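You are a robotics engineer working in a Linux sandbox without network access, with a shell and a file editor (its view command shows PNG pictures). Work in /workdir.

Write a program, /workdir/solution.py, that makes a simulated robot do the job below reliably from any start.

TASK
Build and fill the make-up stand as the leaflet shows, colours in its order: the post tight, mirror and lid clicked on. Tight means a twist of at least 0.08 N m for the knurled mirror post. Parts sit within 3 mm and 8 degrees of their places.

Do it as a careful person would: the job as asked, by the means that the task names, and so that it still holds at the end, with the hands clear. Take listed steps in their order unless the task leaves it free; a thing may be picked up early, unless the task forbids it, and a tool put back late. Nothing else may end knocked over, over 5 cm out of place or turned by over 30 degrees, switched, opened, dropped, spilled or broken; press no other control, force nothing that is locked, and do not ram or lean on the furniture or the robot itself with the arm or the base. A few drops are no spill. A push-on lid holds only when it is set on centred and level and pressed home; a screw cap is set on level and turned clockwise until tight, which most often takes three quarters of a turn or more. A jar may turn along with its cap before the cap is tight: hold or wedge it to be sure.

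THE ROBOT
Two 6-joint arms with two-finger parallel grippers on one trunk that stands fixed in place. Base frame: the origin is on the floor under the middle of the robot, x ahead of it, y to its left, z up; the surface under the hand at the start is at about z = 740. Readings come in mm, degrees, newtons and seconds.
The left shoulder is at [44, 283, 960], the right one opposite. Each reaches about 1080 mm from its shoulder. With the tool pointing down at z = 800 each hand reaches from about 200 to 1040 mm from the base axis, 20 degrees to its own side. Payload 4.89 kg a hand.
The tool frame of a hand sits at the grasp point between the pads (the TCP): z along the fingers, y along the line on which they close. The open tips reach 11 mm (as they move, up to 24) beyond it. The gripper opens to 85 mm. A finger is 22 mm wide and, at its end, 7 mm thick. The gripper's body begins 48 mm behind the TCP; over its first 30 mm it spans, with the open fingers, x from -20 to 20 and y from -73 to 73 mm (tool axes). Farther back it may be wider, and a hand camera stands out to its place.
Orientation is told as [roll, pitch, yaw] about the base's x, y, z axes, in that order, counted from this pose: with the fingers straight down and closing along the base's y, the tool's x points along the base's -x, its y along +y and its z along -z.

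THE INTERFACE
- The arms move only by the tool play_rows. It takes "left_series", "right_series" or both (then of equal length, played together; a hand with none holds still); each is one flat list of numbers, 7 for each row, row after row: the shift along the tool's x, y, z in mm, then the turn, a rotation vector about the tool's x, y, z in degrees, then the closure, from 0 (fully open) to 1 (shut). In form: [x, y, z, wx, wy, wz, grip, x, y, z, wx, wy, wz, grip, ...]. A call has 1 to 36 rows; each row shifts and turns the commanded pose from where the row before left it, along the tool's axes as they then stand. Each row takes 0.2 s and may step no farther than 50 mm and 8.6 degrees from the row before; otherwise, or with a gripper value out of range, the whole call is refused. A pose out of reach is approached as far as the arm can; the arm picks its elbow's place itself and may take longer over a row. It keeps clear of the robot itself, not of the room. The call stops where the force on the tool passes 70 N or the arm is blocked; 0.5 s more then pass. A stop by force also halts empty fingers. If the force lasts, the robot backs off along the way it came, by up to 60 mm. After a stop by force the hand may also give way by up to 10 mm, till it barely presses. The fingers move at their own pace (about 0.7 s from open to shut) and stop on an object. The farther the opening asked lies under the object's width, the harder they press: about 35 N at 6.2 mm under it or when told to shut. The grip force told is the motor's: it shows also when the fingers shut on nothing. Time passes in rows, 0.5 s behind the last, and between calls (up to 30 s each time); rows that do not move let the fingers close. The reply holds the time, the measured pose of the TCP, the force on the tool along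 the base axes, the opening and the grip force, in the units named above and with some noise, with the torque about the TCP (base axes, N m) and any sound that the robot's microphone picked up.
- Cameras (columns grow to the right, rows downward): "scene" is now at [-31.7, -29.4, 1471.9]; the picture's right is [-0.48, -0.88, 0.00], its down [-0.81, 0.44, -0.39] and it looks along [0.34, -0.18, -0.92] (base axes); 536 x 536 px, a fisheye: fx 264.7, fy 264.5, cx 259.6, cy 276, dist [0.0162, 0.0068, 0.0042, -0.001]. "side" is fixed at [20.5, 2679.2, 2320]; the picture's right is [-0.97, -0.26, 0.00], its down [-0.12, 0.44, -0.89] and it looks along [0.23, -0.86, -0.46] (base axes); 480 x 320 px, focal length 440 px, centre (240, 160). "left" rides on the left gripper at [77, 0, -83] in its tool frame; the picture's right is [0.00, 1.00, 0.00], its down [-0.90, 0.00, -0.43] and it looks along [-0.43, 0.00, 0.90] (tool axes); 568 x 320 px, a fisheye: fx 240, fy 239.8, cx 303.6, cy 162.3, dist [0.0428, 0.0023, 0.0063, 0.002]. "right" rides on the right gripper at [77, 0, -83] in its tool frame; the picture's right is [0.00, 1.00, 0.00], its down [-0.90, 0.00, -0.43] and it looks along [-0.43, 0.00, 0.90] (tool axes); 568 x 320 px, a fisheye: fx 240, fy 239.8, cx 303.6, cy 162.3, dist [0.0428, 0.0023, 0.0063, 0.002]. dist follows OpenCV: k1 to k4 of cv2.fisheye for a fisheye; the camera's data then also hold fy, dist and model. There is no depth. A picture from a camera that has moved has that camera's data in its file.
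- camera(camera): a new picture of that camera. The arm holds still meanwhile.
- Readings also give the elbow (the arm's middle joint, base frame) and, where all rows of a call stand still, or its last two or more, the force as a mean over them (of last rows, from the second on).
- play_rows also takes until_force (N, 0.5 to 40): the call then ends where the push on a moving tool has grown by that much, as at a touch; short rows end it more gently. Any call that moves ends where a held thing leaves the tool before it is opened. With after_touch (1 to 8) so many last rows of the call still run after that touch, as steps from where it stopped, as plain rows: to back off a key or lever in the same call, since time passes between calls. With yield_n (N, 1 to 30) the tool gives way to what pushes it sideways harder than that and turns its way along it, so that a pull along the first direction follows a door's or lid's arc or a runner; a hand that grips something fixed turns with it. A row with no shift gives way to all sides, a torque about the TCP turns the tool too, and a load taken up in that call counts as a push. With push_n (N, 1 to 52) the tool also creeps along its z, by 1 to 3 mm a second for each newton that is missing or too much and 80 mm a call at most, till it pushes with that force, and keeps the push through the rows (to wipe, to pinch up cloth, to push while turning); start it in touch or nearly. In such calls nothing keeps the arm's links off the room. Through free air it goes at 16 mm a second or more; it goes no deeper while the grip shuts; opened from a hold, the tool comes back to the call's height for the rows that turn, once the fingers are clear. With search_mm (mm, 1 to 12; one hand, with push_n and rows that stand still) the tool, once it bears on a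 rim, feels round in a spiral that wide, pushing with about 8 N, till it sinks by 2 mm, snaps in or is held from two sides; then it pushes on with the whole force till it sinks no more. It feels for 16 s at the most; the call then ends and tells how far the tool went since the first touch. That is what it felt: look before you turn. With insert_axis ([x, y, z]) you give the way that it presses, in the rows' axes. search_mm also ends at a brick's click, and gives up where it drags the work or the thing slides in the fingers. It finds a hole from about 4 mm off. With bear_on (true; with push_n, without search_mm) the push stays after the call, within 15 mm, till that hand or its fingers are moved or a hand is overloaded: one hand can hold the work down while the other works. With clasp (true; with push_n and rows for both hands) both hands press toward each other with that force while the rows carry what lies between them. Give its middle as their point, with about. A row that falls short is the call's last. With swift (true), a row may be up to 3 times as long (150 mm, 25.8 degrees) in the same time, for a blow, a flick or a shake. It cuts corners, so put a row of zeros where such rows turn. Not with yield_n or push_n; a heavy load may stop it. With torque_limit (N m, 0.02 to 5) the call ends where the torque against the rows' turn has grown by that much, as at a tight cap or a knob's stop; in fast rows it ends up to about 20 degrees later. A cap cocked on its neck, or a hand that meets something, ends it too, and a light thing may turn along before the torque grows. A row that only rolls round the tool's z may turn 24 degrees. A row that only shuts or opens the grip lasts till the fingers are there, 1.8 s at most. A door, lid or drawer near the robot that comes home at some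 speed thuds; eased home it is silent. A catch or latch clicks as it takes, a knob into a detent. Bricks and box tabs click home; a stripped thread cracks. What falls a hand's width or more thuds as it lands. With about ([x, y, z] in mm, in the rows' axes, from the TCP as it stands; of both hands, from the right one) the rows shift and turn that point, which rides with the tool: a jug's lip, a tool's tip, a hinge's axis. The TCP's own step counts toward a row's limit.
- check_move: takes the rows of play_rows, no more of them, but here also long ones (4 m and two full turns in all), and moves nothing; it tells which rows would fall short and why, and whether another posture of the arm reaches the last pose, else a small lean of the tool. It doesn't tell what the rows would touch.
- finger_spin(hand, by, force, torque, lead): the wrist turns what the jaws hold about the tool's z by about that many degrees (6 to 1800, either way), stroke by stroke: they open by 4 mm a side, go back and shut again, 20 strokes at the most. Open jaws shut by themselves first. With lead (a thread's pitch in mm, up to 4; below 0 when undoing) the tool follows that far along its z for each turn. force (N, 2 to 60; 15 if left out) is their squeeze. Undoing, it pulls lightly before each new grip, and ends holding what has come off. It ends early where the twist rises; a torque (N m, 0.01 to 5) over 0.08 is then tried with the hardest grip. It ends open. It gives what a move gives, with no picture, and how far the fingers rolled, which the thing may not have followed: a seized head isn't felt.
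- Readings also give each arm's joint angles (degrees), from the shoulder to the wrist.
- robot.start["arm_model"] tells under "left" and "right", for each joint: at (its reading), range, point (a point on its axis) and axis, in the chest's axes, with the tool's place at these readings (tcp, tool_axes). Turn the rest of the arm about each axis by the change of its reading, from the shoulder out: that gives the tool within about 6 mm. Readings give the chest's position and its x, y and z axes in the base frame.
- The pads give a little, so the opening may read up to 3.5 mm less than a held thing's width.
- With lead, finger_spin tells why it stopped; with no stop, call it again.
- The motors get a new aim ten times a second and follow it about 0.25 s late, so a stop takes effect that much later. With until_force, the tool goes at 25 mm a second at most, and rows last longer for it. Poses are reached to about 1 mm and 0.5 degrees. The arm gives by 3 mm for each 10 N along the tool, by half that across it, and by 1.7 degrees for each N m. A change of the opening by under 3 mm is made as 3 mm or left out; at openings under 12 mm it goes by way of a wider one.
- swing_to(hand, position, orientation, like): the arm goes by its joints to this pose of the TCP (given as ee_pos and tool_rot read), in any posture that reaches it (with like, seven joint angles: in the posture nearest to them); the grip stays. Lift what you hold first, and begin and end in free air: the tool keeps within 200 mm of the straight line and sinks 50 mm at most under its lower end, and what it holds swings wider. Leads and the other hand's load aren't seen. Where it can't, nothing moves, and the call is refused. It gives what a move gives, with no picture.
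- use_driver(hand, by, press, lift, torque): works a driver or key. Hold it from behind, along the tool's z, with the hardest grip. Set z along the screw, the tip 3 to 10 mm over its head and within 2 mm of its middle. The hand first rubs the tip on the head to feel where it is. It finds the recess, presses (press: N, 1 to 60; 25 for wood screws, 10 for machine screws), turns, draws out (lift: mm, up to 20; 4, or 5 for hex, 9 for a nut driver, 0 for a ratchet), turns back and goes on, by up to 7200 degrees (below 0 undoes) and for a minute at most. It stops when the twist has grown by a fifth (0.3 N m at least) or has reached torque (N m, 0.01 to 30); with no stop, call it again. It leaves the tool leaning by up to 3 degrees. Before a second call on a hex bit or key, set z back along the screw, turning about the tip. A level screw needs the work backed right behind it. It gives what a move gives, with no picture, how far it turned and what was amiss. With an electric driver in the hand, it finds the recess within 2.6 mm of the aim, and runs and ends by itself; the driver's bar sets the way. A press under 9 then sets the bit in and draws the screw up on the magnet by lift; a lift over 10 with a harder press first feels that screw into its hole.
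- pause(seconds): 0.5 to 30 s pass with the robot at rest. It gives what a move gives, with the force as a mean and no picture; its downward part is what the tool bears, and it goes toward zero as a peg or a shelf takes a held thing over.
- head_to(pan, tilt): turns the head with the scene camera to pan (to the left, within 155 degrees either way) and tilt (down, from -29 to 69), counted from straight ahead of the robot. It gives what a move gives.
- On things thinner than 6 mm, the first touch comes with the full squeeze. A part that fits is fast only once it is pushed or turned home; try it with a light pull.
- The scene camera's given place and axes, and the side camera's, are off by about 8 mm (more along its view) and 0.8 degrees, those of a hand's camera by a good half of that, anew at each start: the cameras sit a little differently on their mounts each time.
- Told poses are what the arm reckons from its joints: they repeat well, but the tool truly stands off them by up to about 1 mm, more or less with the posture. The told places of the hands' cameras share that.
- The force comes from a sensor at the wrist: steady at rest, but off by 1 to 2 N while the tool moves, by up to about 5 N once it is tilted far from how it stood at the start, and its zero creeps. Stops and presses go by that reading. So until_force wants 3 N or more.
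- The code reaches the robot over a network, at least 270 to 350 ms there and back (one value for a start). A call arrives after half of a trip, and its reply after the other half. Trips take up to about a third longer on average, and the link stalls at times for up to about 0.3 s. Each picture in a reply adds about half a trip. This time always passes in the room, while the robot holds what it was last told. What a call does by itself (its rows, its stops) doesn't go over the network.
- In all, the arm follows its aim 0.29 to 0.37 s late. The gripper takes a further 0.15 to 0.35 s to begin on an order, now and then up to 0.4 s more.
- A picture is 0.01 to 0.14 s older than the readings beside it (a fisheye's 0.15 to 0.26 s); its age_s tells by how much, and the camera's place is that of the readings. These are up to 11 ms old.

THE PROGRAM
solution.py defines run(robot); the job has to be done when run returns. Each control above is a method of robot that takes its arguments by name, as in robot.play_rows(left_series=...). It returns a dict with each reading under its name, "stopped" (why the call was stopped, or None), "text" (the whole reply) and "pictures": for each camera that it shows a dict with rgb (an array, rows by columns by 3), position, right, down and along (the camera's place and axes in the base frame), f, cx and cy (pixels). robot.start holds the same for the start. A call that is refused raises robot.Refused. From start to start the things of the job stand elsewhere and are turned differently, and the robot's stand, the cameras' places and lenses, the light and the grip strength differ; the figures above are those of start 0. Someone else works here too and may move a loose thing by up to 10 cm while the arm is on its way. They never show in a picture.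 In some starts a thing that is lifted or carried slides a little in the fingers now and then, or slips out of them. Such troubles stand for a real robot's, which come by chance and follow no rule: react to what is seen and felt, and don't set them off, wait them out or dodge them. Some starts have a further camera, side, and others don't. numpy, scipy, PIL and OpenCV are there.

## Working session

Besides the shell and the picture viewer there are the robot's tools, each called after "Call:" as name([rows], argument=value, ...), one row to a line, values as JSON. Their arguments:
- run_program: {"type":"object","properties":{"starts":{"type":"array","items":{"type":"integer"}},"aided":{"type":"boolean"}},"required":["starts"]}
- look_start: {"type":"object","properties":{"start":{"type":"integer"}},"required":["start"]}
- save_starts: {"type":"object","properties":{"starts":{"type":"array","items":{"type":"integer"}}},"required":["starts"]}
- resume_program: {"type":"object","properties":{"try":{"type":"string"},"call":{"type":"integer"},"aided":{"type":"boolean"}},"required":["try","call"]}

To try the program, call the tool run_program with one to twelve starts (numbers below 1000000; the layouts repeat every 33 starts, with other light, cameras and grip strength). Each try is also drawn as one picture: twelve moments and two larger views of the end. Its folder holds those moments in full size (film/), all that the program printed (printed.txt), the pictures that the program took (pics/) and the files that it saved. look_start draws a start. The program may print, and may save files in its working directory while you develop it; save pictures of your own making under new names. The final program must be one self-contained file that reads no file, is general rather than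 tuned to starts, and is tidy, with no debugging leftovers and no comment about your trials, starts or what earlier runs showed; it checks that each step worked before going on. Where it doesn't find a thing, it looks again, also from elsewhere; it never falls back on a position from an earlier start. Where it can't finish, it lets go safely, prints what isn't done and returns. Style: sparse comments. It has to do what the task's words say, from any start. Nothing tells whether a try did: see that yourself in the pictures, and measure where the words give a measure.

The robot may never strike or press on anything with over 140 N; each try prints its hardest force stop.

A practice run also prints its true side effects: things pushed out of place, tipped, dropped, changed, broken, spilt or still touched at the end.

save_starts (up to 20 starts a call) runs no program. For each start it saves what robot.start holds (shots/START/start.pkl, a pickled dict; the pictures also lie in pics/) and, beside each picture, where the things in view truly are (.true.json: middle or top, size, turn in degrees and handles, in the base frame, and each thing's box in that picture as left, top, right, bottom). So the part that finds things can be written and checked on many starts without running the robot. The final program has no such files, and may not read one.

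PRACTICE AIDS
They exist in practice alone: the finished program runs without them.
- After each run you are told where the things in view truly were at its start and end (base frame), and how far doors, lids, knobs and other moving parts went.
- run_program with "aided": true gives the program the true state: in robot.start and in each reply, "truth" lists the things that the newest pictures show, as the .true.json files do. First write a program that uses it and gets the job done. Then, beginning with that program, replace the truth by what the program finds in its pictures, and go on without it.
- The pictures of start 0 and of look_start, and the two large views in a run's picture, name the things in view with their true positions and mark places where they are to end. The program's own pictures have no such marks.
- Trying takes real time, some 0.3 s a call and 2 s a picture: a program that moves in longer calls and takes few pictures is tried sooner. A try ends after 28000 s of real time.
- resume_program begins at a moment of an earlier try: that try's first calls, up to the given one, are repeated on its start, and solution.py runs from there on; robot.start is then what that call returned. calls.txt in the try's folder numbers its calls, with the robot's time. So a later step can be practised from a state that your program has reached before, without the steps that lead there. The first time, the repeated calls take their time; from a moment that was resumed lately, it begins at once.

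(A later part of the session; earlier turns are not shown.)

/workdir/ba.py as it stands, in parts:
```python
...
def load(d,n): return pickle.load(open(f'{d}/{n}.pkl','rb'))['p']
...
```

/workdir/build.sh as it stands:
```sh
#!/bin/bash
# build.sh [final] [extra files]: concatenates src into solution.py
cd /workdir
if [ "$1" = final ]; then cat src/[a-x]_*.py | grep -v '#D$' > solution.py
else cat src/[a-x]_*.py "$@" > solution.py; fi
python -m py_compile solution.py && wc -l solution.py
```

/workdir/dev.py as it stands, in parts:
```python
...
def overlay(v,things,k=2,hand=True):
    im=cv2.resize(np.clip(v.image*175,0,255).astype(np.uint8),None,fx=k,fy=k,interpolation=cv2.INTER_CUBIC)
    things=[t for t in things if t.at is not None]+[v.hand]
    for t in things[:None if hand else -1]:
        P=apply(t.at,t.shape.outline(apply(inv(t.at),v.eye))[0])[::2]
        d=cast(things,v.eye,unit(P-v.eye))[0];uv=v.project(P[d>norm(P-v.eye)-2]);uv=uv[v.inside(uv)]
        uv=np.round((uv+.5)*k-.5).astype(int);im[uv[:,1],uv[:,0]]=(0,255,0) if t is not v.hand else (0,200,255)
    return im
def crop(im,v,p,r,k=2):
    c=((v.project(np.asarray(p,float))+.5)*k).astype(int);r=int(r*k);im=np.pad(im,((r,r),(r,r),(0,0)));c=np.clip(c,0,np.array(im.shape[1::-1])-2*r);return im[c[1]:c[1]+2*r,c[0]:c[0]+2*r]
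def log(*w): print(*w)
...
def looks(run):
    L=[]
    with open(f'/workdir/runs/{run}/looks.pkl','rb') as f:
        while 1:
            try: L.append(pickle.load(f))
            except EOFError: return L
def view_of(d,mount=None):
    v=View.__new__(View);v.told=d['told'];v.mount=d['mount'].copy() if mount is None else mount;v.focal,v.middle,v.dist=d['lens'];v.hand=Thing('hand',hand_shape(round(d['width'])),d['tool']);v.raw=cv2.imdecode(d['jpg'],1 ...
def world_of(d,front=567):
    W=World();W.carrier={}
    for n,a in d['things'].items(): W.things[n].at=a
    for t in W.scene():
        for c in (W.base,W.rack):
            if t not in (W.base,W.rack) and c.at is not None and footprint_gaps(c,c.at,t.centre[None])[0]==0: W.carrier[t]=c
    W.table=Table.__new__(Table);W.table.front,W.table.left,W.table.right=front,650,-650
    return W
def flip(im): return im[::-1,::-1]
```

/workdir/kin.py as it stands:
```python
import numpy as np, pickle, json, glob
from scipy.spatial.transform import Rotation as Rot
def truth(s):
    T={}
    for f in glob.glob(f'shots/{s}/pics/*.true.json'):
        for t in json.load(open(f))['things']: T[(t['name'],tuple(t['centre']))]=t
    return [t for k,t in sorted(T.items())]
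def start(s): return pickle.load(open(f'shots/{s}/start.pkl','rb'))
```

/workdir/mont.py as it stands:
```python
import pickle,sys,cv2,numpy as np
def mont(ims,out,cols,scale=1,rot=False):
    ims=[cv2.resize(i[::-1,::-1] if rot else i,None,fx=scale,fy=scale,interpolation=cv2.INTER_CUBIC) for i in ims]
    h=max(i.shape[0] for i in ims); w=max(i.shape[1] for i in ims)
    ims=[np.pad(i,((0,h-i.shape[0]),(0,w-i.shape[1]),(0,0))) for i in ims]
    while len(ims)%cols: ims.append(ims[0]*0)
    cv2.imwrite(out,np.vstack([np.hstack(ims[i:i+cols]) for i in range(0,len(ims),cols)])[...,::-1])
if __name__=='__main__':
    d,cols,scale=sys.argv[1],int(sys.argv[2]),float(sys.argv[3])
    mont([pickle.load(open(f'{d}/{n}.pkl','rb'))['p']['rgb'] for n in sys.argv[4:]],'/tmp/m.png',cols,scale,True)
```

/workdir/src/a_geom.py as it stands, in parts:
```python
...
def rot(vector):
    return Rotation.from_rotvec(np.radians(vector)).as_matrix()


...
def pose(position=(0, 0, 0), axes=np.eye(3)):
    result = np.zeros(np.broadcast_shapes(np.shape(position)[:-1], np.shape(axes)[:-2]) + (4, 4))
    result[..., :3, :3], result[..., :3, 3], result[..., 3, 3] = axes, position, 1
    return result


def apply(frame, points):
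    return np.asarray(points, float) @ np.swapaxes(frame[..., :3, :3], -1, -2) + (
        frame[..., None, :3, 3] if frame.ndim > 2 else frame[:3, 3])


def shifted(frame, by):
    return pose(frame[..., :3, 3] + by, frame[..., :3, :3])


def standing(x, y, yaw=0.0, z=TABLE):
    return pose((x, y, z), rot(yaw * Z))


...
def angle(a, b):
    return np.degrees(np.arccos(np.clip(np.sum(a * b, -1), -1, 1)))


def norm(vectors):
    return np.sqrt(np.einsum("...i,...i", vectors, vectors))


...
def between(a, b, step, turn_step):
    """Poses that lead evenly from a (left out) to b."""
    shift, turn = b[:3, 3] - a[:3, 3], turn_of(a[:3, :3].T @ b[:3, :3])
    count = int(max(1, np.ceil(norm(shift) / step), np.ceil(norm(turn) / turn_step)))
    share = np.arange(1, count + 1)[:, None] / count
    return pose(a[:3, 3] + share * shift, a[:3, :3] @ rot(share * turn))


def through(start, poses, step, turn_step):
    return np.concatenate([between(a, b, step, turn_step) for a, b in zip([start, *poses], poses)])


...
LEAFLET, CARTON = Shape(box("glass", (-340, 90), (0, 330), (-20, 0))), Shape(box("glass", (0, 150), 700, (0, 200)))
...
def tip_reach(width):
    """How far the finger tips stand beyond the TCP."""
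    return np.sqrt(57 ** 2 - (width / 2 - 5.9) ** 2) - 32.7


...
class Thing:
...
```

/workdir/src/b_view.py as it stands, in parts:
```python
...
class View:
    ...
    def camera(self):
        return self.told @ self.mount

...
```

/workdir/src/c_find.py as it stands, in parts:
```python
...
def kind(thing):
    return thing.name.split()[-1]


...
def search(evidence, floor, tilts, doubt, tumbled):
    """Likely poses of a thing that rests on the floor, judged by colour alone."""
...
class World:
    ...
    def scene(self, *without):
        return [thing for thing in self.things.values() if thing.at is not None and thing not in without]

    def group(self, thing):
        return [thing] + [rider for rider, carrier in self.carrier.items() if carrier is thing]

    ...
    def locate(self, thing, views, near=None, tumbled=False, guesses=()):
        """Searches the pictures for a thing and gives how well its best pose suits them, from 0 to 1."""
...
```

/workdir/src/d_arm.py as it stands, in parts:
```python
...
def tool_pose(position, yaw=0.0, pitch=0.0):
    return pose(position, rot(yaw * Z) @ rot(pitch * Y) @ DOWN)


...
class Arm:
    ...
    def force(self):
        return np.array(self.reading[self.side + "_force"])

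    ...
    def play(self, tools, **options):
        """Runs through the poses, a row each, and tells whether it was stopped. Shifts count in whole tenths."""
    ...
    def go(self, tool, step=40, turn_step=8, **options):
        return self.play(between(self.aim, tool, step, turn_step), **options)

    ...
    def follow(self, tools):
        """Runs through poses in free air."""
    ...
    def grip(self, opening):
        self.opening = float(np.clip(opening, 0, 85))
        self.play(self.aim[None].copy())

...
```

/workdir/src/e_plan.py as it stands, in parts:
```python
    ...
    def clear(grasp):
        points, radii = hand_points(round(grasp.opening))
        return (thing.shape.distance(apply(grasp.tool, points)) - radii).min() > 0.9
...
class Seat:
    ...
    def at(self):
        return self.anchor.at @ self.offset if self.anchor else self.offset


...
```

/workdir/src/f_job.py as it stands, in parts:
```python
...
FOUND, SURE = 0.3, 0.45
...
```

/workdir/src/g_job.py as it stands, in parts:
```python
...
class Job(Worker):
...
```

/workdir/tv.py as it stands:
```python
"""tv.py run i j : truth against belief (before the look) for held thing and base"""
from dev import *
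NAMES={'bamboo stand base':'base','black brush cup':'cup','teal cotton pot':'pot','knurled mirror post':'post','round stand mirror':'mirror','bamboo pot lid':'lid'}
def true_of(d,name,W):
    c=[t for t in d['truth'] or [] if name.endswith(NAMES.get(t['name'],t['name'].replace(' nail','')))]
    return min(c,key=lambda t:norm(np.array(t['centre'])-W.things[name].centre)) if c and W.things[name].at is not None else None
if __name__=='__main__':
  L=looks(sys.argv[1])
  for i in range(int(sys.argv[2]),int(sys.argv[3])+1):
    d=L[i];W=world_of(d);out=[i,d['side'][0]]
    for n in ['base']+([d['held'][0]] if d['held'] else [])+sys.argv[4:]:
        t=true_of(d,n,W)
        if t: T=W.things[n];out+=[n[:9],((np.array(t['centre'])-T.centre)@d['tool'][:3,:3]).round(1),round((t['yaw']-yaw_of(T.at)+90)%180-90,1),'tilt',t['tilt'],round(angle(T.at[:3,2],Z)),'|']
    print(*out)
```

View /tmp/m.png

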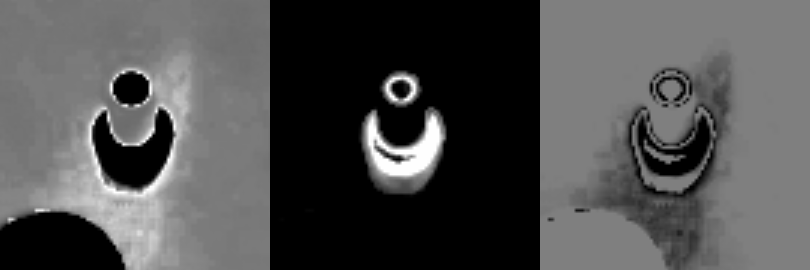

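```bash
cd /workdir; python - <<'E'
from dev import *
from PIL import Image
a=[np.array(Image.open('runs/019_start102/film/'+f).convert('RGB')) for f in ('02_116s.png','03_189s.png')];print(a[0].shape)
mont(a,'/tmp/m.png',2)
E
grep -A12 "^short left \[997.73" runs/019_start102/log.txt | head -3 | cut -c1-100;  grep "TROUBLE\|^pick\|^short\|^   left" runs/019_start102/log.txt | head -30 | cut -c1-75
```

```text
(400, 640, 3)
short left [997.73 411.89 819.12] [997.7 413.  845. ] None , 101.6, 90.1, -33.5]
right_elbow: [-22.1, -357.0, 1372.0]
left joints allow a turn about the tool's z of: [260.0, -80.0]
pick long divider left 8.8 tilt 30 yaw -76 [997.74 411.86 784.13]
   left 143.9 [996.6 413.9 881.1] [-0.9 -1.3  5. ] 18.4 ['stops so far: 1, 
short left [996.6 413.9 881.1] [996.6 413.9 881.1] stopped in row 12 (left 
TROUBLE the left arm fell short
pick long divider left 12.5 tilt 30 yaw 104 [997.74 411.86 784.13]
short left [997.73 411.89 819.12] [997.7 413.  845. ] None , 101.6, 90.1, -
TROUBLE the left arm fell short
   left 160.8 [996.9 411.3 848.9] [-0.3 -0.2 -0.5] 35.2 ['stops so far: 1, 
short left [996.9 411.3 848.9] [996.9 411.3 848.9] stopped in row 5 (left h
pick long divider left 13.8 tilt 30 yaw -76 [997.74 411.86 784.13]
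short left [997.78 411.87 819.1 ] [996.7 413.4 843.8] None , 101.6, 90.1, -
TROUBLE the left arm fell short
   left 172.5 [993.6 411.9 848.8] [ 0.6 -0.1 -0.4] 35.2 ['stops so far: 1, 
short left [993.6 411.9 848.8] [993.6 411.9 848.8] stopped in row 5 (left h
pick long divider left 15.5 tilt 30 yaw -76 [989.1  446.81 784.13]
short left [989.12 446.8  819.14] [987.7 447.4 837.9] None , 101.6, 90.1, -
TROUBLE the left arm fell short
short left [987.92 447.46 867.85] [988.6 447.3 848.8] None 4.1, 0.0, 115.9,
pick long divider left 17.5 tilt 30 yaw 104 [997.74 411.86 784.13]
short left [997.76 411.89 819.17] [1001.4  412.7  842.1] None , 101.6, 90.1
TROUBLE the left arm fell short
   left 188.8 [998.3 412.1 849.5] [0.4 0.2 0.1] 35.2 ['stops so far: 1, the
short left [998.3 412.1 849.5] [998.3 412.1 849.5] stopped in row 5 (left h
pick long divider left 18.8 tilt 30 yaw -76 [997.74 411.86 784.13]
short left [997.7  411.82 819.14] [994.5 410.9 843.4] None , 101.6, 90.1, -
TROUBLE the left arm fell short
   left 198.8 [993.5 413.  848.8] [ 0.3 -0.4 -0.1] 35.2 ['stops so far: 1, 
short left [993.5 413.  848.8] [993.5 413.  848.8] stopped in row 5 (left h
pick long divider left 19.0 tilt 30 yaw 104 [989.1  446.81 784.13]
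   left 200.4 [992.7 416.9 845.3] [0.6 0.3 0.4] 35.2 ['stops so far: 1, the
```

View /tmp/m.png

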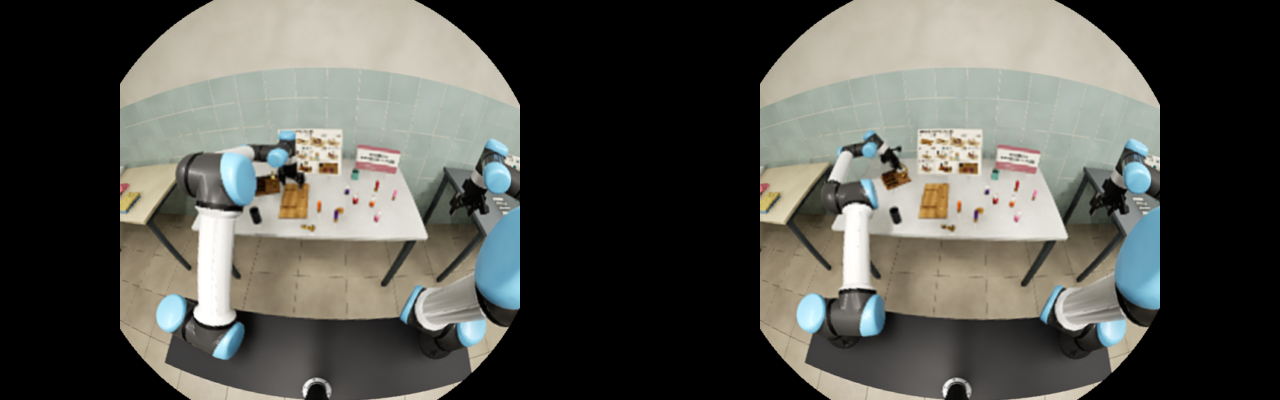

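```bash
cd /workdir; python - <<'E'
import glob,re,numpy as np
for d in sorted(glob.glob('runs/0[01][2-9]_*/log.txt')):
    L=open(d).read().split('\n');out=[];last='';t=0;dropped=set()
    for n,l in enumerate(L):
        if l.startswith('  look'): t=l.split()[3]
        if l.startswith(('pick','place')): last=l[:2]
        if l.startswith('DROP'): dropped.add(l[5:13])
        if l.startswith('  track'):
            nm=re.match(r'  track (\D+) ',l).group(1);v=np.array(l[l.index('[')+1:l.index(']')].split(),float);r=float(l[8+len(nm):].split()[0])
            nx=' '.join(L[n+1:n+12])
            if (np.linalg.norm(v)>7 or r<.45 and 'where it was' in nx.split('look')[0]) and nm[:8] not in dropped: out.append(f'{nm.replace(" ","")[:9]}/{last}@{float(t):.0f}')
    if out: print(d[5:-8],*out[:9])
E
python - <<'E'
from dev import *
L=looks('019_start102')
for i in (13,14,15): print(i,L[i]['tool'][:3,3].round(),[(t['centre'],t['yaw']) for t in L[i]['truth'] if 'long' in t['name']])
E
```

```text
009_start0 cup/pi@646 pinklipst/pi@1110
009_start4 pot/pi@906
012_start45 purplelip/pi@1118
013_start33 redlipsti/pi@1665
013_start49 purplelip/pi@1690
019_start101 base/pl@2722
019_start102 rack/pi@483
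019_start103 rack/pi@405
019_start107 rack/pi@1231 thirdshor/pi@1510 redlipsti/pi@3256
019_start108 cup/pi@735
019_start109 post/pi@1016
13 [816. 185. 865.] [([1003.0, 386.0, 763.0], -76.0)]
14 [618. 106. 804.] [([1001.0, 516.0, 763.0], -80.0)]
15 [623.  45. 822.] [([1001.0, 516.0, 763.0], -80.0)]
```

```bash
cd /workdir; f(){ awk -v a=$2 -v n=$3 'NR>=a && !/^   rate|mouth|notch|settle/ {print; if(++c>=n) exit}' runs/019_start$1/log.txt | sed "s/; the commanded pose.*//; s/\['stopped in row//; s/(.* hand): //; s/  */ /g" | cut -c1-135; echo; }; declare -f f > /tmp/f.sh; f 100 1412 12; f 101 177 13; f 103 905 12; f 108 72 26
```

```text
 look 355 right 3478.8 [655.3 -55.6 930.6]
locate purple polish 0.62 (array([571., -84., 754.]), 90)
 look 356 right 3490.0 [577.4 -97.7 930. ]
 look 357 right 3495.6 [558.6 -91.9 930.4]
 look 358 right 3501.2 [560.4 -72.9 929.9]
locate purple polish 0.65 (array([583., -48., 754.]), 90)
pick purple polish right 13.4 tilt 15 yaw -111 [592.12 -25.71 767.68]
 look 359 right 3512.9 [592.5 -26. 805.4]
 track purple polish 0.41 [-0.1 2.2 -0. ]
locate purple polish 0.54 (array([569., -82., 754.]), 90)
 gripped 8.1 [-0.36 1.04 0.48] [ 1.5 -0.2 0.2]
TROUBLE the fingers missed the purple polish

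 look 41 right 501.0 [ 863.3 -117.7 930.9]
locate first short divider 1.22 (array([ 892., -178., 742.]), 90)
pick first short divider right 3.8 tilt 0 yaw 8 [ 909.48 -174.97 764.57]
 look 42 right 511.6 [ 909.1 -175.6 799.5]
 track first short divider 0.9 [-0.1 0.38 -0. ]
 gripped 23.7 [ 0.14 0.08 -2.53] [-0.7 -0.4 5.2]
TROUBLE the fingers missed the first short divider
pick first short divider right 3.8 tilt 0 yaw 8 [ 909.35 -174.56 764.57]
 look 43 right 527.0 [ 909.3 -174.7 799.5]
 track first short divider 0.91 [ 0.53 -1.34 -0. ]
 gripped 23.7 [ 0.09 -0.22 -2.73] [-0.4 -0.4 4.9]
TROUBLE the fingers missed the first short divider
pick first short divider right 3.8 tilt 0 yaw 8 [ 909.95 -175.97 764.57]

 right 2201.0 [ 707.6 -120.7 801.7] [ 0. -0.4 1.2] 46.8 []
 lowered [-0.3 0.25 -0.07]
 look 195 right 2206.2 [ 707.8 -120.8 846.7]
 track base 0.69 [-0.17 -0.5 0. ]
 seated pot 0.64 0.69 [-0.43 -0.73 0. ] 1.2
pick lid right 2.3 tilt 1 yaw 3 [ 953.32 -278.9 777.27]
 look 196 right 2211.7 [ 953.4 -278.9 812.7]
 track lid 0.68 [-0.09 0.9 0. ]
 right 2216.2 [ 952.8 -277.8 786.1] [-0.1 -0.8 1.8] 32.0 []
TROUBLE the fingers met something on their way to the lid
pick lid right 2.3 tilt 1 yaw -1 [ 953.22 -277.95 777.27]
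 look 197 right 2221.1 [ 953.4 -278.7 811.6]

locate long divider 0.81 (array([855., 350., 750.]), 90)
pick first short divider left 2.8 tilt 0 yaw -79 [827.81 372.66 786.17]
 look 18 left 184.8 [828.1 373.3 821.6]
 track rack 0.62 [ 0.3 0.12 -0. ]
 gripped 4.1 [ 0.27 -0.03 0.07] [-0.2 -0.4 0.8]
place first short divider left 1.1 yaw 0 [820. 540. 740.]
 look 19 left 199.5 [837.5 540.9 802. ]
 look 20 left 203.5 [837. 540.1 785.6]
 left 210.2 [837.5 539.7 778.2] [ 0.7 -0.2 0.9] 4.1 []
 lowered [ 0.23 -0.14 -0.1 ]
pick mirror left 1.4 tilt 0 yaw 11 [794.25 287.42 851.3 ]
 look 21 left 220.4 [794.2 288. 894.1]
 track rack 0.72 [-0.13 -0.3 -0. ]
 gripped 12.0 [-0.49 0.41 0.7 ] [ 1.1 -0.2 0.9]
place mirror left 0.7 yaw 0 [660. 240. 740.]
 look 22 left 233.8 [659.8 239.9 866.4]
 in hand 0.69 slide 0.0 swing 0 unslid 0.69 0.2 [-0.02 0.21 0.01] [ 0.01 -0.01 -0.01]
 look 23 left 238.7 [660.6 240.2 849.1]
 in hand 0.75 slide 0.0 swing 0 unslid 0.75 0.27 [-0.05 -0.36 0. ] [ 0.01 -0.01 -0.05]
 left 246.3 [660.5 240.3 842.7] [0.5 0. 0.6] 12.0 []
 lowered [-0.07 0.16 -0.09]
pick long divider left 5.9 tilt 0 yaw -78 [866.63 297.68 772.57]
 look 24 left 258.6 [866.6 298.2 807.9]
 track long divider 0.8 [0.76 0.04 0. ]
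 gripped 22.8 [ 0.27 0.49 -2.93] [-0.2 0.4 4.9]
TROUBLE the fingers missed the long divider
```

```bash
cd /workdir; python - <<'E'
import glob,re
for d in sorted(glob.glob('runs/01[3-9]_*/log.txt')):
    L=open(d).read().split('\n');c=0
    for n,l in enumerate(L):
        if l.startswith('pick') and 'divider' in l:
            g=[x for x in L[n+1:n+14] if x.startswith(('  gripped','TROUBLE','   left','   right','pick'))]
            g=g[:[i for i,x in enumerate(g+['pick']) if x.startswith('pick')][0]]
            gg=[x for x in g if 'gripped' in x]
            if gg and float(gg[0].split()[1])>10:
                c+=1
                if c<4: print(d[5:-8],n,re.sub(' +',' ',l[5:].replace(' divider',''))[:70],'|',re.sub(' +',' ',gg[0][10:]),'|',[x[-24:] for x in g if x[0]=='T'],'stop' if g[0].startswith('   ') else '')
E
python - <<'E'
from dev import *
L=looks('019_start103');ims=[]
for i in (196,):
    d=L[i];v=view_of(d);W=world_of(d);print(W.things['lid'].centre,[t for t in d['truth'] if norm(np.array(t['centre'])-W.things['lid'].centre)<80]);ims.append(flip(crop(overlay(v,W.scene(),2,False),v,W.things['lid'].centre,90,2)))
L=looks('019_start100')
for i in (356,359):
    d=L[i];v=view_of(d);W=world_of(L[i+1]);ims.append(flip(crop(overlay(v,W.scene(),2,False),v,(575,-65,754),90,2)))
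mont(ims,'/tmp/m.png',3)
E
```

```text
013_start49 167 second short left 5.1 tilt 0 yaw -4 [724.03 212.58 764.57] | 30.0 [-0.05 -0.22 0.27] [-0.6 0.2 -1.1] | ['ipped out of the fingers'] 
013_start49 190 second short left 8.2 tilt 0 yaw -32 [747.18 154.11 764.57] | 23.2 [-0.18 0.7 -2.83] [-0.5 1. 5.5] | ['the second short divider'] 
013_start49 195 second short left 8.2 tilt 0 yaw -32 [747.27 154.51 764.57] | 22.8 [-0.2 0.49 -3.23] [ 0.9 -1.6 5.1] | ['the second short divider'] 
019_start100 483 second short left 4.2 tilt 2 yaw 72 [820.88 136.19 782.68] | 29.9 [ 0.12 0.09 -0.22] [ 0.3 -0.4 0.3] | [] 
019_start100 565 third short right 14.7 tilt 34 yaw -15 [818.4 46.55 789.85] | 73.6 [0.12 0.05 0.09] [-0.7 -0.8 0.8] | [] 
019_start101 132 first short left 6.1 tilt 15 yaw -38 [859.35 96.86 777.03] | 30.0 [-0.75 -0.07 0.04] [0.1 0.8 0.3] | [] 
019_start101 193 first short right 3.8 tilt 0 yaw 8 [ 909.48 -174.97 764.57] | 23.7 [ 0.14 0.08 -2.53] [-0.7 -0.4 5.2] | [' the first short divider'] 
019_start101 199 first short right 3.8 tilt 0 yaw 8 [ 909.35 -174.56 764.57] | 23.7 [ 0.09 -0.22 -2.73] [-0.4 -0.4 4.9] | [' the first short divider'] 
019_start104 317 long left 6.0 tilt 36 yaw 42 [858.07 299.25 778.17] | 23.2 [ 0.16 0.47 -0.27] [-0.9 1.1 2.2] | [' missed the long divider'] 
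019_start104 323 long left 6.1 tilt 36 yaw 42 [858.08 299.21 778.17] | 23.2 [ 0.25 0.3 -0.25] [-0.9 0.9 2.5] | [' missed the long divider'] 
019_start104 329 long left 6.9 tilt 36 yaw 45 [857.93 298.28 778.17] | 23.2 [-0.16 -0.08 0.44] [-0.9 0.6 1.6] | [' missed the long divider'] 
019_start107 78 long left 7.9 tilt 7 yaw 40 [914.88 115.96 793.73] | 30.0 [-0.41 0.18 -0.22] [-0.4 -1. 0.6] | [] 
019_start107 156 first short left 3.8 tilt 5 yaw -48 [887.81 123.4 800.99] | 30.0 [-0.2 -0.41 0.12] [-0.1 -0.4 0.5] | [] 
019_start107 208 first short left 5.9 tilt 11 yaw -29 [781.58 194.7 767.3 ] | 30.0 [ 0.44 0.03 -0.13] [-0.7 -0.3 -0.2] | [] 
019_start108 109 long left 5.9 tilt 0 yaw -78 [866.63 297.68 772.57] | 22.8 [ 0.27 0.49 -2.93] [-0.2 0.4 4.9] | [' missed the long divider'] 
019_start108 115 long left 5.9 tilt 0 yaw -78 [867.28 297.73 772.57] | 23.2 [ 0.64 0.16 -2.83] [-0.1 -0.7 4.7] | [' missed the long divider'] 
019_start108 121 long left 5.9 tilt 0 yaw -78 [868.47 298.34 772.57] | 23.7 [ 0.55 1.16 -2.83] [ 1.5 -0.2 5. ] | [' missed the long divider'] 
[ 953.69 -278.78  752.46] []
```

View /tmp/m.png

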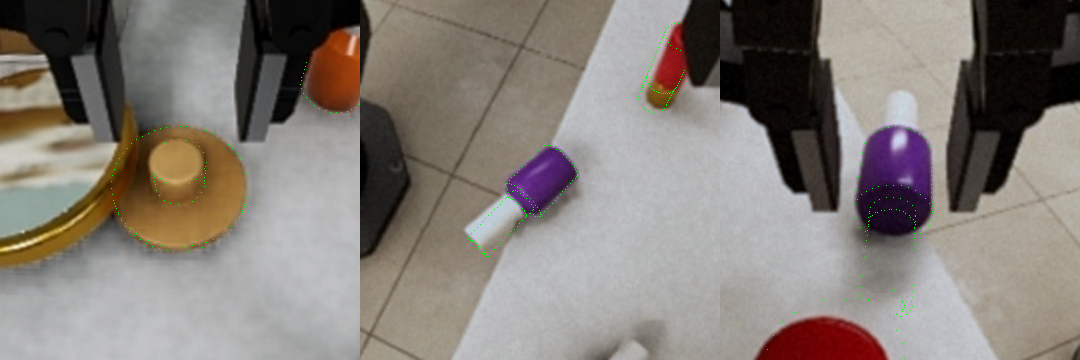

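```bash
cd /workdir; grep -n "^[0-9]* \(49[5-9]\|50[0-9]\|51[0-3]\)\." runs/019_start101/calls.txt; cat > x_exp.py <<'E'


def run(robot):
    job = Job(robot); arm = job.arms[1]; arm.opening = 44
    job.world.things.clear()
    out = []
    for mode, depth, under in [("w", 0, 7), ("w", 1.5, 7), ("w", 3, 7), ("w", 5, 7), ("w", 0, 2), ("w", 3, 2), ("e", 0, 7), ("e", 3, 7), ("w", -1, 7), ("w", 3, 7), ("p", 3, 7), ("w", 1.5, 7)]:
        arm.go(pose((*arm.aim[:2, 3], 830), arm.aim[:3, :3])); arm.play(arm.aim[None].copy())
        t = min((t for t in robot.camera(camera="right")["truth"] if "short" in t["name"]), key=lambda t: norm(np.array(t["centre"]) - arm.at[:3, 3]))
        w = 73 if mode == "e" else 30
        arm.opening = min(85, w + 10)
        yaw = (t["yaw"] + 90 * (mode == "e") + 90) % 180 - 90
        c = np.array(t["centre"], float) + (0 if mode == "e" else 18) * rot(yaw * Z)[:, 0]
        pitch = 20 if mode == "p" else 0
        arm.follow(between(arm.aim, tool_pose((c[0], c[1], 790), yaw), 30, 8))
        arm.go(tool_pose((c[0], c[1], 772), yaw, pitch), step=3); arm.play(arm.aim[None].copy())
        arm.go(shifted(arm.aim, -25 * Z), step=1.2, until_force=4)
        z0 = arm.at[2, 3] - tip_reach(arm.width)
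        arm.go(shifted(arm.aim, -depth * Z), step=1); f0 = arm.force[2]
        arm.grip(w - under); w1, f1, z1 = arm.width, arm.force[2], arm.at[2, 3] - tip_reach(w)
        arm.go(shifted(arm.aim, 30 * Z), step=3); w2 = arm.width; here = arm.aim
        arm.play(through(here, [shifted(here, 20 * Y), shifted(here, -20 * Y), here] * 3, 25, 8)); w3 = arm.width
        tz = min((t for t in robot.camera(camera="right")["truth"] if "short" in t["name"]), key=lambda t: norm(np.array(t["centre"]) - arm.at[:3, 3]))
        print(mode, depth, under, "touch %.1f f %.1f | w %.1f f %.1f z %.1f | w %.1f %.1f" % (z0, f0, w1, f1, z1, w2, w3), round(tz["centre"][2] - arm.at[2, 3] + tip_reach(w), 1), tz["tilt"])
        arm.go(shifted(arm.aim, -40 * Z), step=2, until_force=4); arm.grip(min(85, w + 10))
E
./build.sh x_exp.py
```

```text
192:192 495.4 s play_rows
193:193 495.8 s camera
194:194 499.8 s play_rows
195:195 501.0 s play_rows
196:196 501.3 s camera
197:197 510.4 s play_rows
198:198 511.6 s play_rows
199:199 511.9 s camera
200:200 513.3 s play_rows
2012 solution.py
```

Call:
resume_program(try="019_start101", call=198, aided=true)

```text
start 101: the program ran to its end; ended at 844 s after 170 calls; force stops 0; side effects: none; picture: runs/020_start101/film.png
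truly, at the start (base frame, mm): bamboo stand base middle [836.0, -47.0, 755.0], turned 79.0 degrees; long divider middle [984.0, 230.0, 763.0], turned -101.0 degrees; short divider middle [947.0, 278.0, 763.0], turned -101.0 degrees; short divider middle [903.0, 286.0, 763.0], turned -101.0 degrees; short divider middle [861.0, 295.0, 763.0], turned -101.0 degrees; black brush cup middle [752.0, 204.0, 783.0], turned 98.0 degrees; teal cotton pot middle [994.0, -25.0, 768.0], turned -3.0 degrees; red lipstick middle [711.0, -420.0, 776.0], turned -68.0 degrees; red nail polish middle [812.0, -320.0, 776.0], turned 124.0 degrees; orange lipstick middle [850.0, -379.0, 776.0], turned -176.0 degrees; orange nail polish middle [877.0, -499.0, 776.0], turned -47.0 degrees; pink lipstick middle [792.0, -247.0, 776.0], turned 51.0 degrees; pink nail polish middle [698.0, -88.0, 776.0], turned -26.0 degrees; purple lipstick middle [741.0, -351.0, 776.0], turned -160.0 degrees; purple nail polish middle [721.0, -295.0, 776.0], turned -13.0 degrees; knurled mirror post middle [655.0, 167.0, 751.0], turned -141.0 degrees
truly, at the end (base frame, mm): bamboo stand base middle [791.0, -20.0, 755.0], turned 94.0 degrees; long divider middle [822.0, -17.0, 769.0], turned -86.0 degrees; short divider middle [886.0, -170.0, 742.0], turned -169.0 degrees; short divider middle [875.0, 346.0, 763.0], turned -101.0 degrees; short divider middle [833.0, 355.0, 763.0], turned -101.0 degrees; black brush cup middle [752.0, 204.0, 783.0], turned 98.0 degrees; teal cotton pot middle [994.0, -25.0, 768.0], turned -3.0 degrees; red lipstick middle [711.0, -420.0, 776.0], turned -68.0 degrees; red nail polish middle [812.0, -320.0, 776.0], turned 124.0 degrees; orange lipstick middle [850.0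, -379.0, 776.0], turned -176.0 degrees; orange nail polish middle [877.0, -499.0, 776.0], turned -47.0 degrees; pink lipstick middle [792.0, -247.0, 776.0], turned 51.0 degrees; pink nail polish middle [698.0, -88.0, 776.0], turned -26.0 degrees; purple lipstick middle [741.0, -351.0, 776.0], turned -160.0 degrees; purple nail polish middle [721.0, -295.0, 776.0], turned -13.0 degrees; knurled mirror post middle [655.0, 167.0, 751.0], turned -141.0 degrees
w 0 7 touch 739.6 f 0.5 | w 30.0 f 2.5 z 739.7 | w 30.0 30.0 2.8 90
w 1.5 7 touch 739.6 f 3.9 | w 30.0 f 5.9 z 739.5 | w 30.0 30.0 2.7 90
w 3 7 touch 739.5 f 5.2 | w 30.0 f 7.1 z 739.6 | w 30.0 30.0 3.1 90
w 5 7 touch 739.6 f 8.8 | w 30.0 f 10.6 z 739.4 | w 30.0 30.0 2.8 90
w 0 2 touch 739.6 f 0.2 | w 30.0 f 2.9 z 739.6 | w 30.0 30.0 2.8 90
w 3 2 touch 739.3 f 6.0 | w 30.0 f 6.9 z 739.5 | w 30.0 30.0 2.9 90
e 0 7 touch 739.3 f 1.2 | w 73.6 f 8.3 z 739.8 | w 73.6 73.6 1.8 90
e 3 7 touch 739.4 f 6.0 | w 73.2 f 11.2 z 739.7 | w 73.2 73.2 2.3 90
w -1 7 touch 739.7 f -0.4 | w 30.0 f 0.0 z 739.7 | w 30.0 30.0 2.5 90
w 3 7 touch 739.4 f 5.7 | w 30.0 f 7.8 z 739.5 | w 30.0 30.0 2.3 90
p 3 7 touch 741.2 f 5.9 | w 30.0 f 8.6 z 741.1 | w 30.0 30.0 0.6 90
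w 1.5 7 touch 739.6 f 2.8 | w 30.0 f 6.6 z 739.6 | w 30.0 30.0 2.0 90
```

```bash
cd /workdir; cat > cs.py <<'E'
"""cs.py r  start:look:name ... : one crop per case round the true place"""
from tv import *
ims=[];r=int(sys.argv[1])
for c in sys.argv[2:]:
    s,k,n=c.split(':');L=looks(s if '_' in s else '019_start'+s);k=int(k)
    last=[d['things'][x] for d in L[:k] for x in d['things'] if x.startswith(n) and d['things'][x] is not None][-1]
    name=[x for x in L[k]['things'] if x.startswith(n)][0]
    W=world_of(L[k]);W.things[name].at=None
    ts=[t for d in L[k:k+11] for t in d['truth'] if name.endswith(NAMES.get(t['name'],t['name'].replace(' nail',''))) and all(norm(o.centre-t['centre'])>8 for o in W.scene())]
    p=ts[0]['centre'] if ts else L[k]['tool'][:3,3]-170*Z
    print(c,'hand',L[k]['tool'][:2,3].round(),*([ts[0]['centre'],ts[0]['yaw'],ts[0]['tilt']] if ts else ['?']))
    v=view_of(L[k+1]);ims.append(flip(crop(overlay(v,[],2,False),v,p,r,2)))
mont(ims,'/tmp/m.png',4)
E
python cs.py 75 100:36:first 106:27:first 106:154:second 100:245:orange\ p 103:88:mirror 108:44:mirror 100:174:mirror 101:110:mirror
```

```text
100:36:first hand [796.  26.] [798.0, 41.0, 784.0] -127.0 20
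106:27:first hand [854. 201.] [885.0, 253.0, 758.0] -28.0 90
106:154:second hand [832. 244.] [885.0, 253.0, 758.0] -28.0 90
100:245:orange p hand [ 642. -220.] [647.0, -145.0, 754.0] 172.0 90
103:88:mirror hand [ 818. -126.] ?
108:44:mirror hand [764. 119.] ?
100:174:mirror hand [861. 220.] ?
101:110:mirror hand [720. 282.] ?
```

View /tmp/m.png

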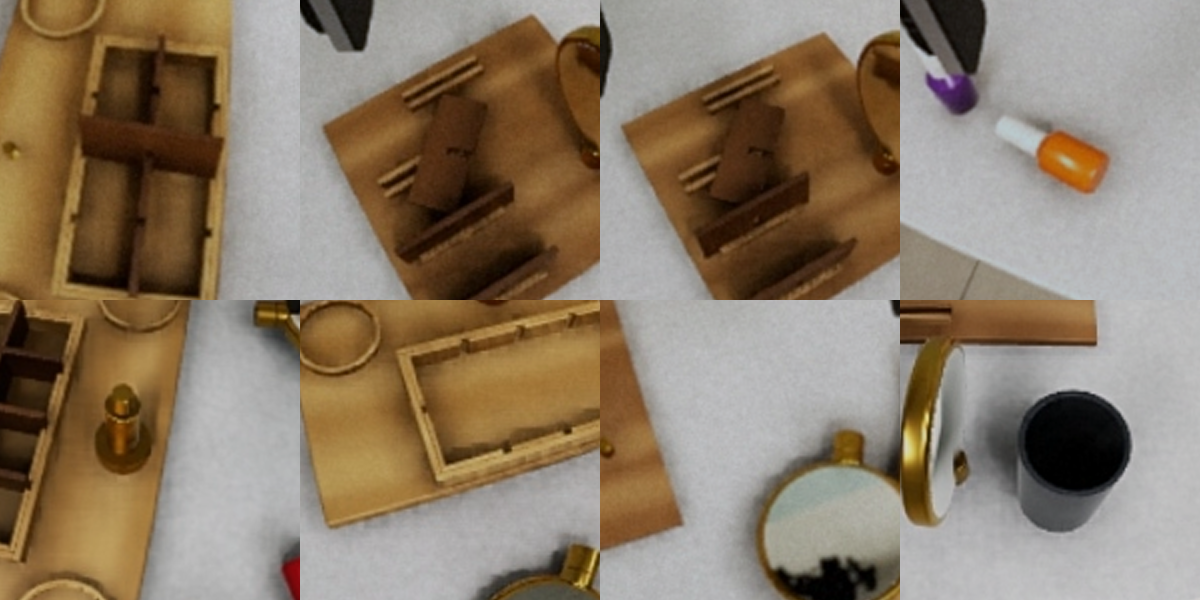

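```bash
cd /workdir; cat > mkcases.py <<'E'
"""collects the first three views after each drop, with the truth"""
from tv import *
import re
C=[]
for dn in sorted(sum((glob.glob(f'runs/{r}*') for r in sys.argv[1:]),[])):
    lines=open(dn+'/log.txt').read().split('\n');L=looks(dn[5:]);k=0
    for n,l in enumerate(lines):
        if l.startswith('  look'): k=int(l.split()[1])+1
        m=re.match(r'TROUBLE the (.*) (was dropped|slipped out)',l)
        if not m or k+2>=len(L) or not L[k]['truth']: continue
        name=m.group(1);W=world_of(L[k]);V=[d for d in L[k:k+3] if abs(d['tool'][2,3]-930)<85 and norm(d['tool'][:2,3]-L[k]['tool'][:2,3])<60]
        if W.things[name].at is not None: continue
        missing=[t.name for t in W.things.values() if t.at is None and t.name!=name]
        if any(kind(W.things[x])==kind(W.things[name]) for x in missing): continue
        c=np.mean([d['tool'][:3,3] for d in V],0)
        ts=[t for d in L[k:k+3][::-1]+L[k+3:k+11] for t in d['truth'] if name.endswith(NAMES.get(t['name'],t['name'].replace(' nail',''))) and all(norm(o.centre-t['centre'])>6 for o in W.scene() if kind(o)==kind(W.things[name]))]
        ts.sort(key=lambda t:norm(np.array(t['centre'])-c)//150)
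        later=next((L[j]['things'][name] for j in range(k+3,len(L)-1) if L[j]['things'][name] is not None and L[j+1]['held'] and L[j+1]['held'][0]==name),None)
        txt='\n'.join(lines[:60]);tab=eval(re.search(r'table (\{.*\})',txt).group(1));lf=re.search(r'leaflet \S+ \[(.*)\] (\S+)',txt)
        C.append(dict(id=f'{dn[5:8]}_{dn[14:]}:{k}',name=name,looks=V,spot=c,truth=ts[0] if ts else None,later=later,table=tab,plan=pose(np.array(lf.group(1).split(),float),rot(float(lf.group(2))*Z)@rot(60*X)),missing=missing))
pickle.dump(C,open('cases.pkl','wb'));print(len(C),collections.Counter(c['name'].split()[-1] for c in C),[(c['id'],c['name']) for c in C if not c['truth'] and c['later'] is None])
E
python mkcases.py 013 014 015 019; cat > bench.py <<'E'
"""bench.py [v] [kinds or ids] : finds fallen things offline"""
from tv import *
import dev,multiprocessing
C=pickle.load(open('cases.pkl','rb'));LABEL=pickle.load(open('labels.pkl','rb')) if glob.glob('labels.pkl') else {}
def setup(c):
    W=world_of(c['looks'][0]);W.table.__dict__.update(c['table']);W.fixtures=[Thing('leaflet',LEAFLET,c['plan']),Thing("carton",CARTON,standing(c['table']['front']+548,0))]
    return W,W.things[c['name']],[view_of(d) for d in c['looks']]
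def one(c):
    W,T,V=setup(c);t0=time.time();r=W.locate(T,V,(c['spot'],300),True);t=c['truth'];e=a=-1
    if t: p,tilt=np.array(t['centre']),t['tilt']
    else:
        at=LABEL.get(c['id'],c['later']);p,tilt=(None,None) if at is None else (apply(at,T.shape.centre),angle(at[:3,2],Z))
    if p is not None and norm((p-c['spot'])[:2])>280: return c['id'],c['name'],r,-2,-2,0,T.at
    if p is not None and T.at is not None:
        e,a=norm(T.centre-p),abs(angle(T.at[:3,2],Z)-tilt)
        if c['id'] in LABEL: a=max(a,angle(T.at[:3,2],LABEL[c['id']][:3,2]))
    elif p is not None: e=a=99
    return c['id'],c['name'],r,e,a,time.time()-t0,T.at
if __name__=='__main__':
    A=sys.argv[1:];verbose='v' in A;A=[a for a in A if a!='v']
    if not verbose: dev.log=lambda *a:0
    S=[c for c in C if not A or any(c['id'].endswith(a) or c['name'].endswith(a) for a in A)]
    R=list(map(one,S)) if verbose else multiprocessing.Pool(2).map(one,S,1)
    pickle.dump(R,open('/tmp/bench.pkl','wb'))
    bad=[r for r in R if (r[2]>SURE if r[3]==-2 else r[2]<SURE or r[3]>5 or r[4]>14)]
    print(len(R),'cases',len(bad),'bad; mean time %.1f'%np.mean([r[5] for r in R]),'lowest good',np.sort([r[2] for r in R if r[3]>-2 and not any(r is b for b in bad)])[:6])
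    print('; '.join('%s %s %.2f e%.0f a%.0f'%(r[0][2:],r[1].replace(' divider',''),*r[2:5]) for r in (R if len(R)<8 else bad)))
E
export OMP_NUM_THREADS=1 OPENBLAS_NUM_THREADS=1; time python bench.py
```

```text
113 Counter({'divider': 28, 'polish': 26, 'lipstick': 24, 'pot': 9, 'post': 8, 'mirror': 7, 'cup': 6, 'lid': 5}) [('019_100:174', 'mirror'), ('019_103:88', 'mirror'), ('019_108:44', 'mirror')]
113 cases 37 bad; mean time 2.6 lowest good [0.52 0.54 0.54 0.57 0.59 0.59]
5_49:60 third short 0.63 e2 a168; 9_100:24 first short 0.44 e291 a180; 9_100:36 first short 0.21 e20 a90; 9_100:231 red polish 0.67 e110 a90; 9_100:245 orange polish 0.03 e35 a11; 9_101:183 pot 0.80 e2 a34; 9_101:190 pot 0.82 e2 a31; 9_101:197 pot 0.73 e120 a0; 9_102:18 post 0.85 e217 a98; 9_102:81 orange polish 0.68 e48 a89; 9_102:132 orange lipstick 0.32 e1 a180; 9_103:15 long 0.74 e12 a33; 9_103:36 first short 0.41 e2 a178; 9_103:88 mirror 0.26 e-1 a-1; 9_104:15 long 0.21 e21 a78; 9_104:48 first short 0.39 e305 a0; 9_104:94 post 0.74 e78 a114; 9_104:112 cup 0.98 e126 a90; 9_104:149 orange polish 0.76 e45 a90; 9_104:192 purple polish 0.79 e45 a90; 9_104:224 pink lipstick 1.11 e49 a90; 9_104:235 purple lipstick 1.00 e170 a89; 9_106:27 first short 0.35 e310 a67; 9_106:154 second short 0.41 e288 a43; 9_106:313 red polish 0.66 e197 a88; 9_106:331 pink polish 0.72 e137 a90; 9_106:354 orange lipstick 0.43 e1 a180; 9_107:155 mirror 0.55 e4 a24; 9_107:197 red polish 0.48 e248 a99; 9_108:44 mirror 0.27 e-1 a-1; 9_108:228 red polish 0.88 e118 a76; 9_108:242 orange polish 0.70 e46 a89; 9_108:283 pink lipstick 1.03 e74 a90; 9_109:68 post 0.38 e1 a2; 9_109:178 red polish 0.80 e46 a89; 9_109:224 orange lipstick 0.74 e137 a74; 9_109:249 purple lipstick 1.00 e204 a89
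real	2m27.797s
user	4m22.651s
sys	0m22.748s
```

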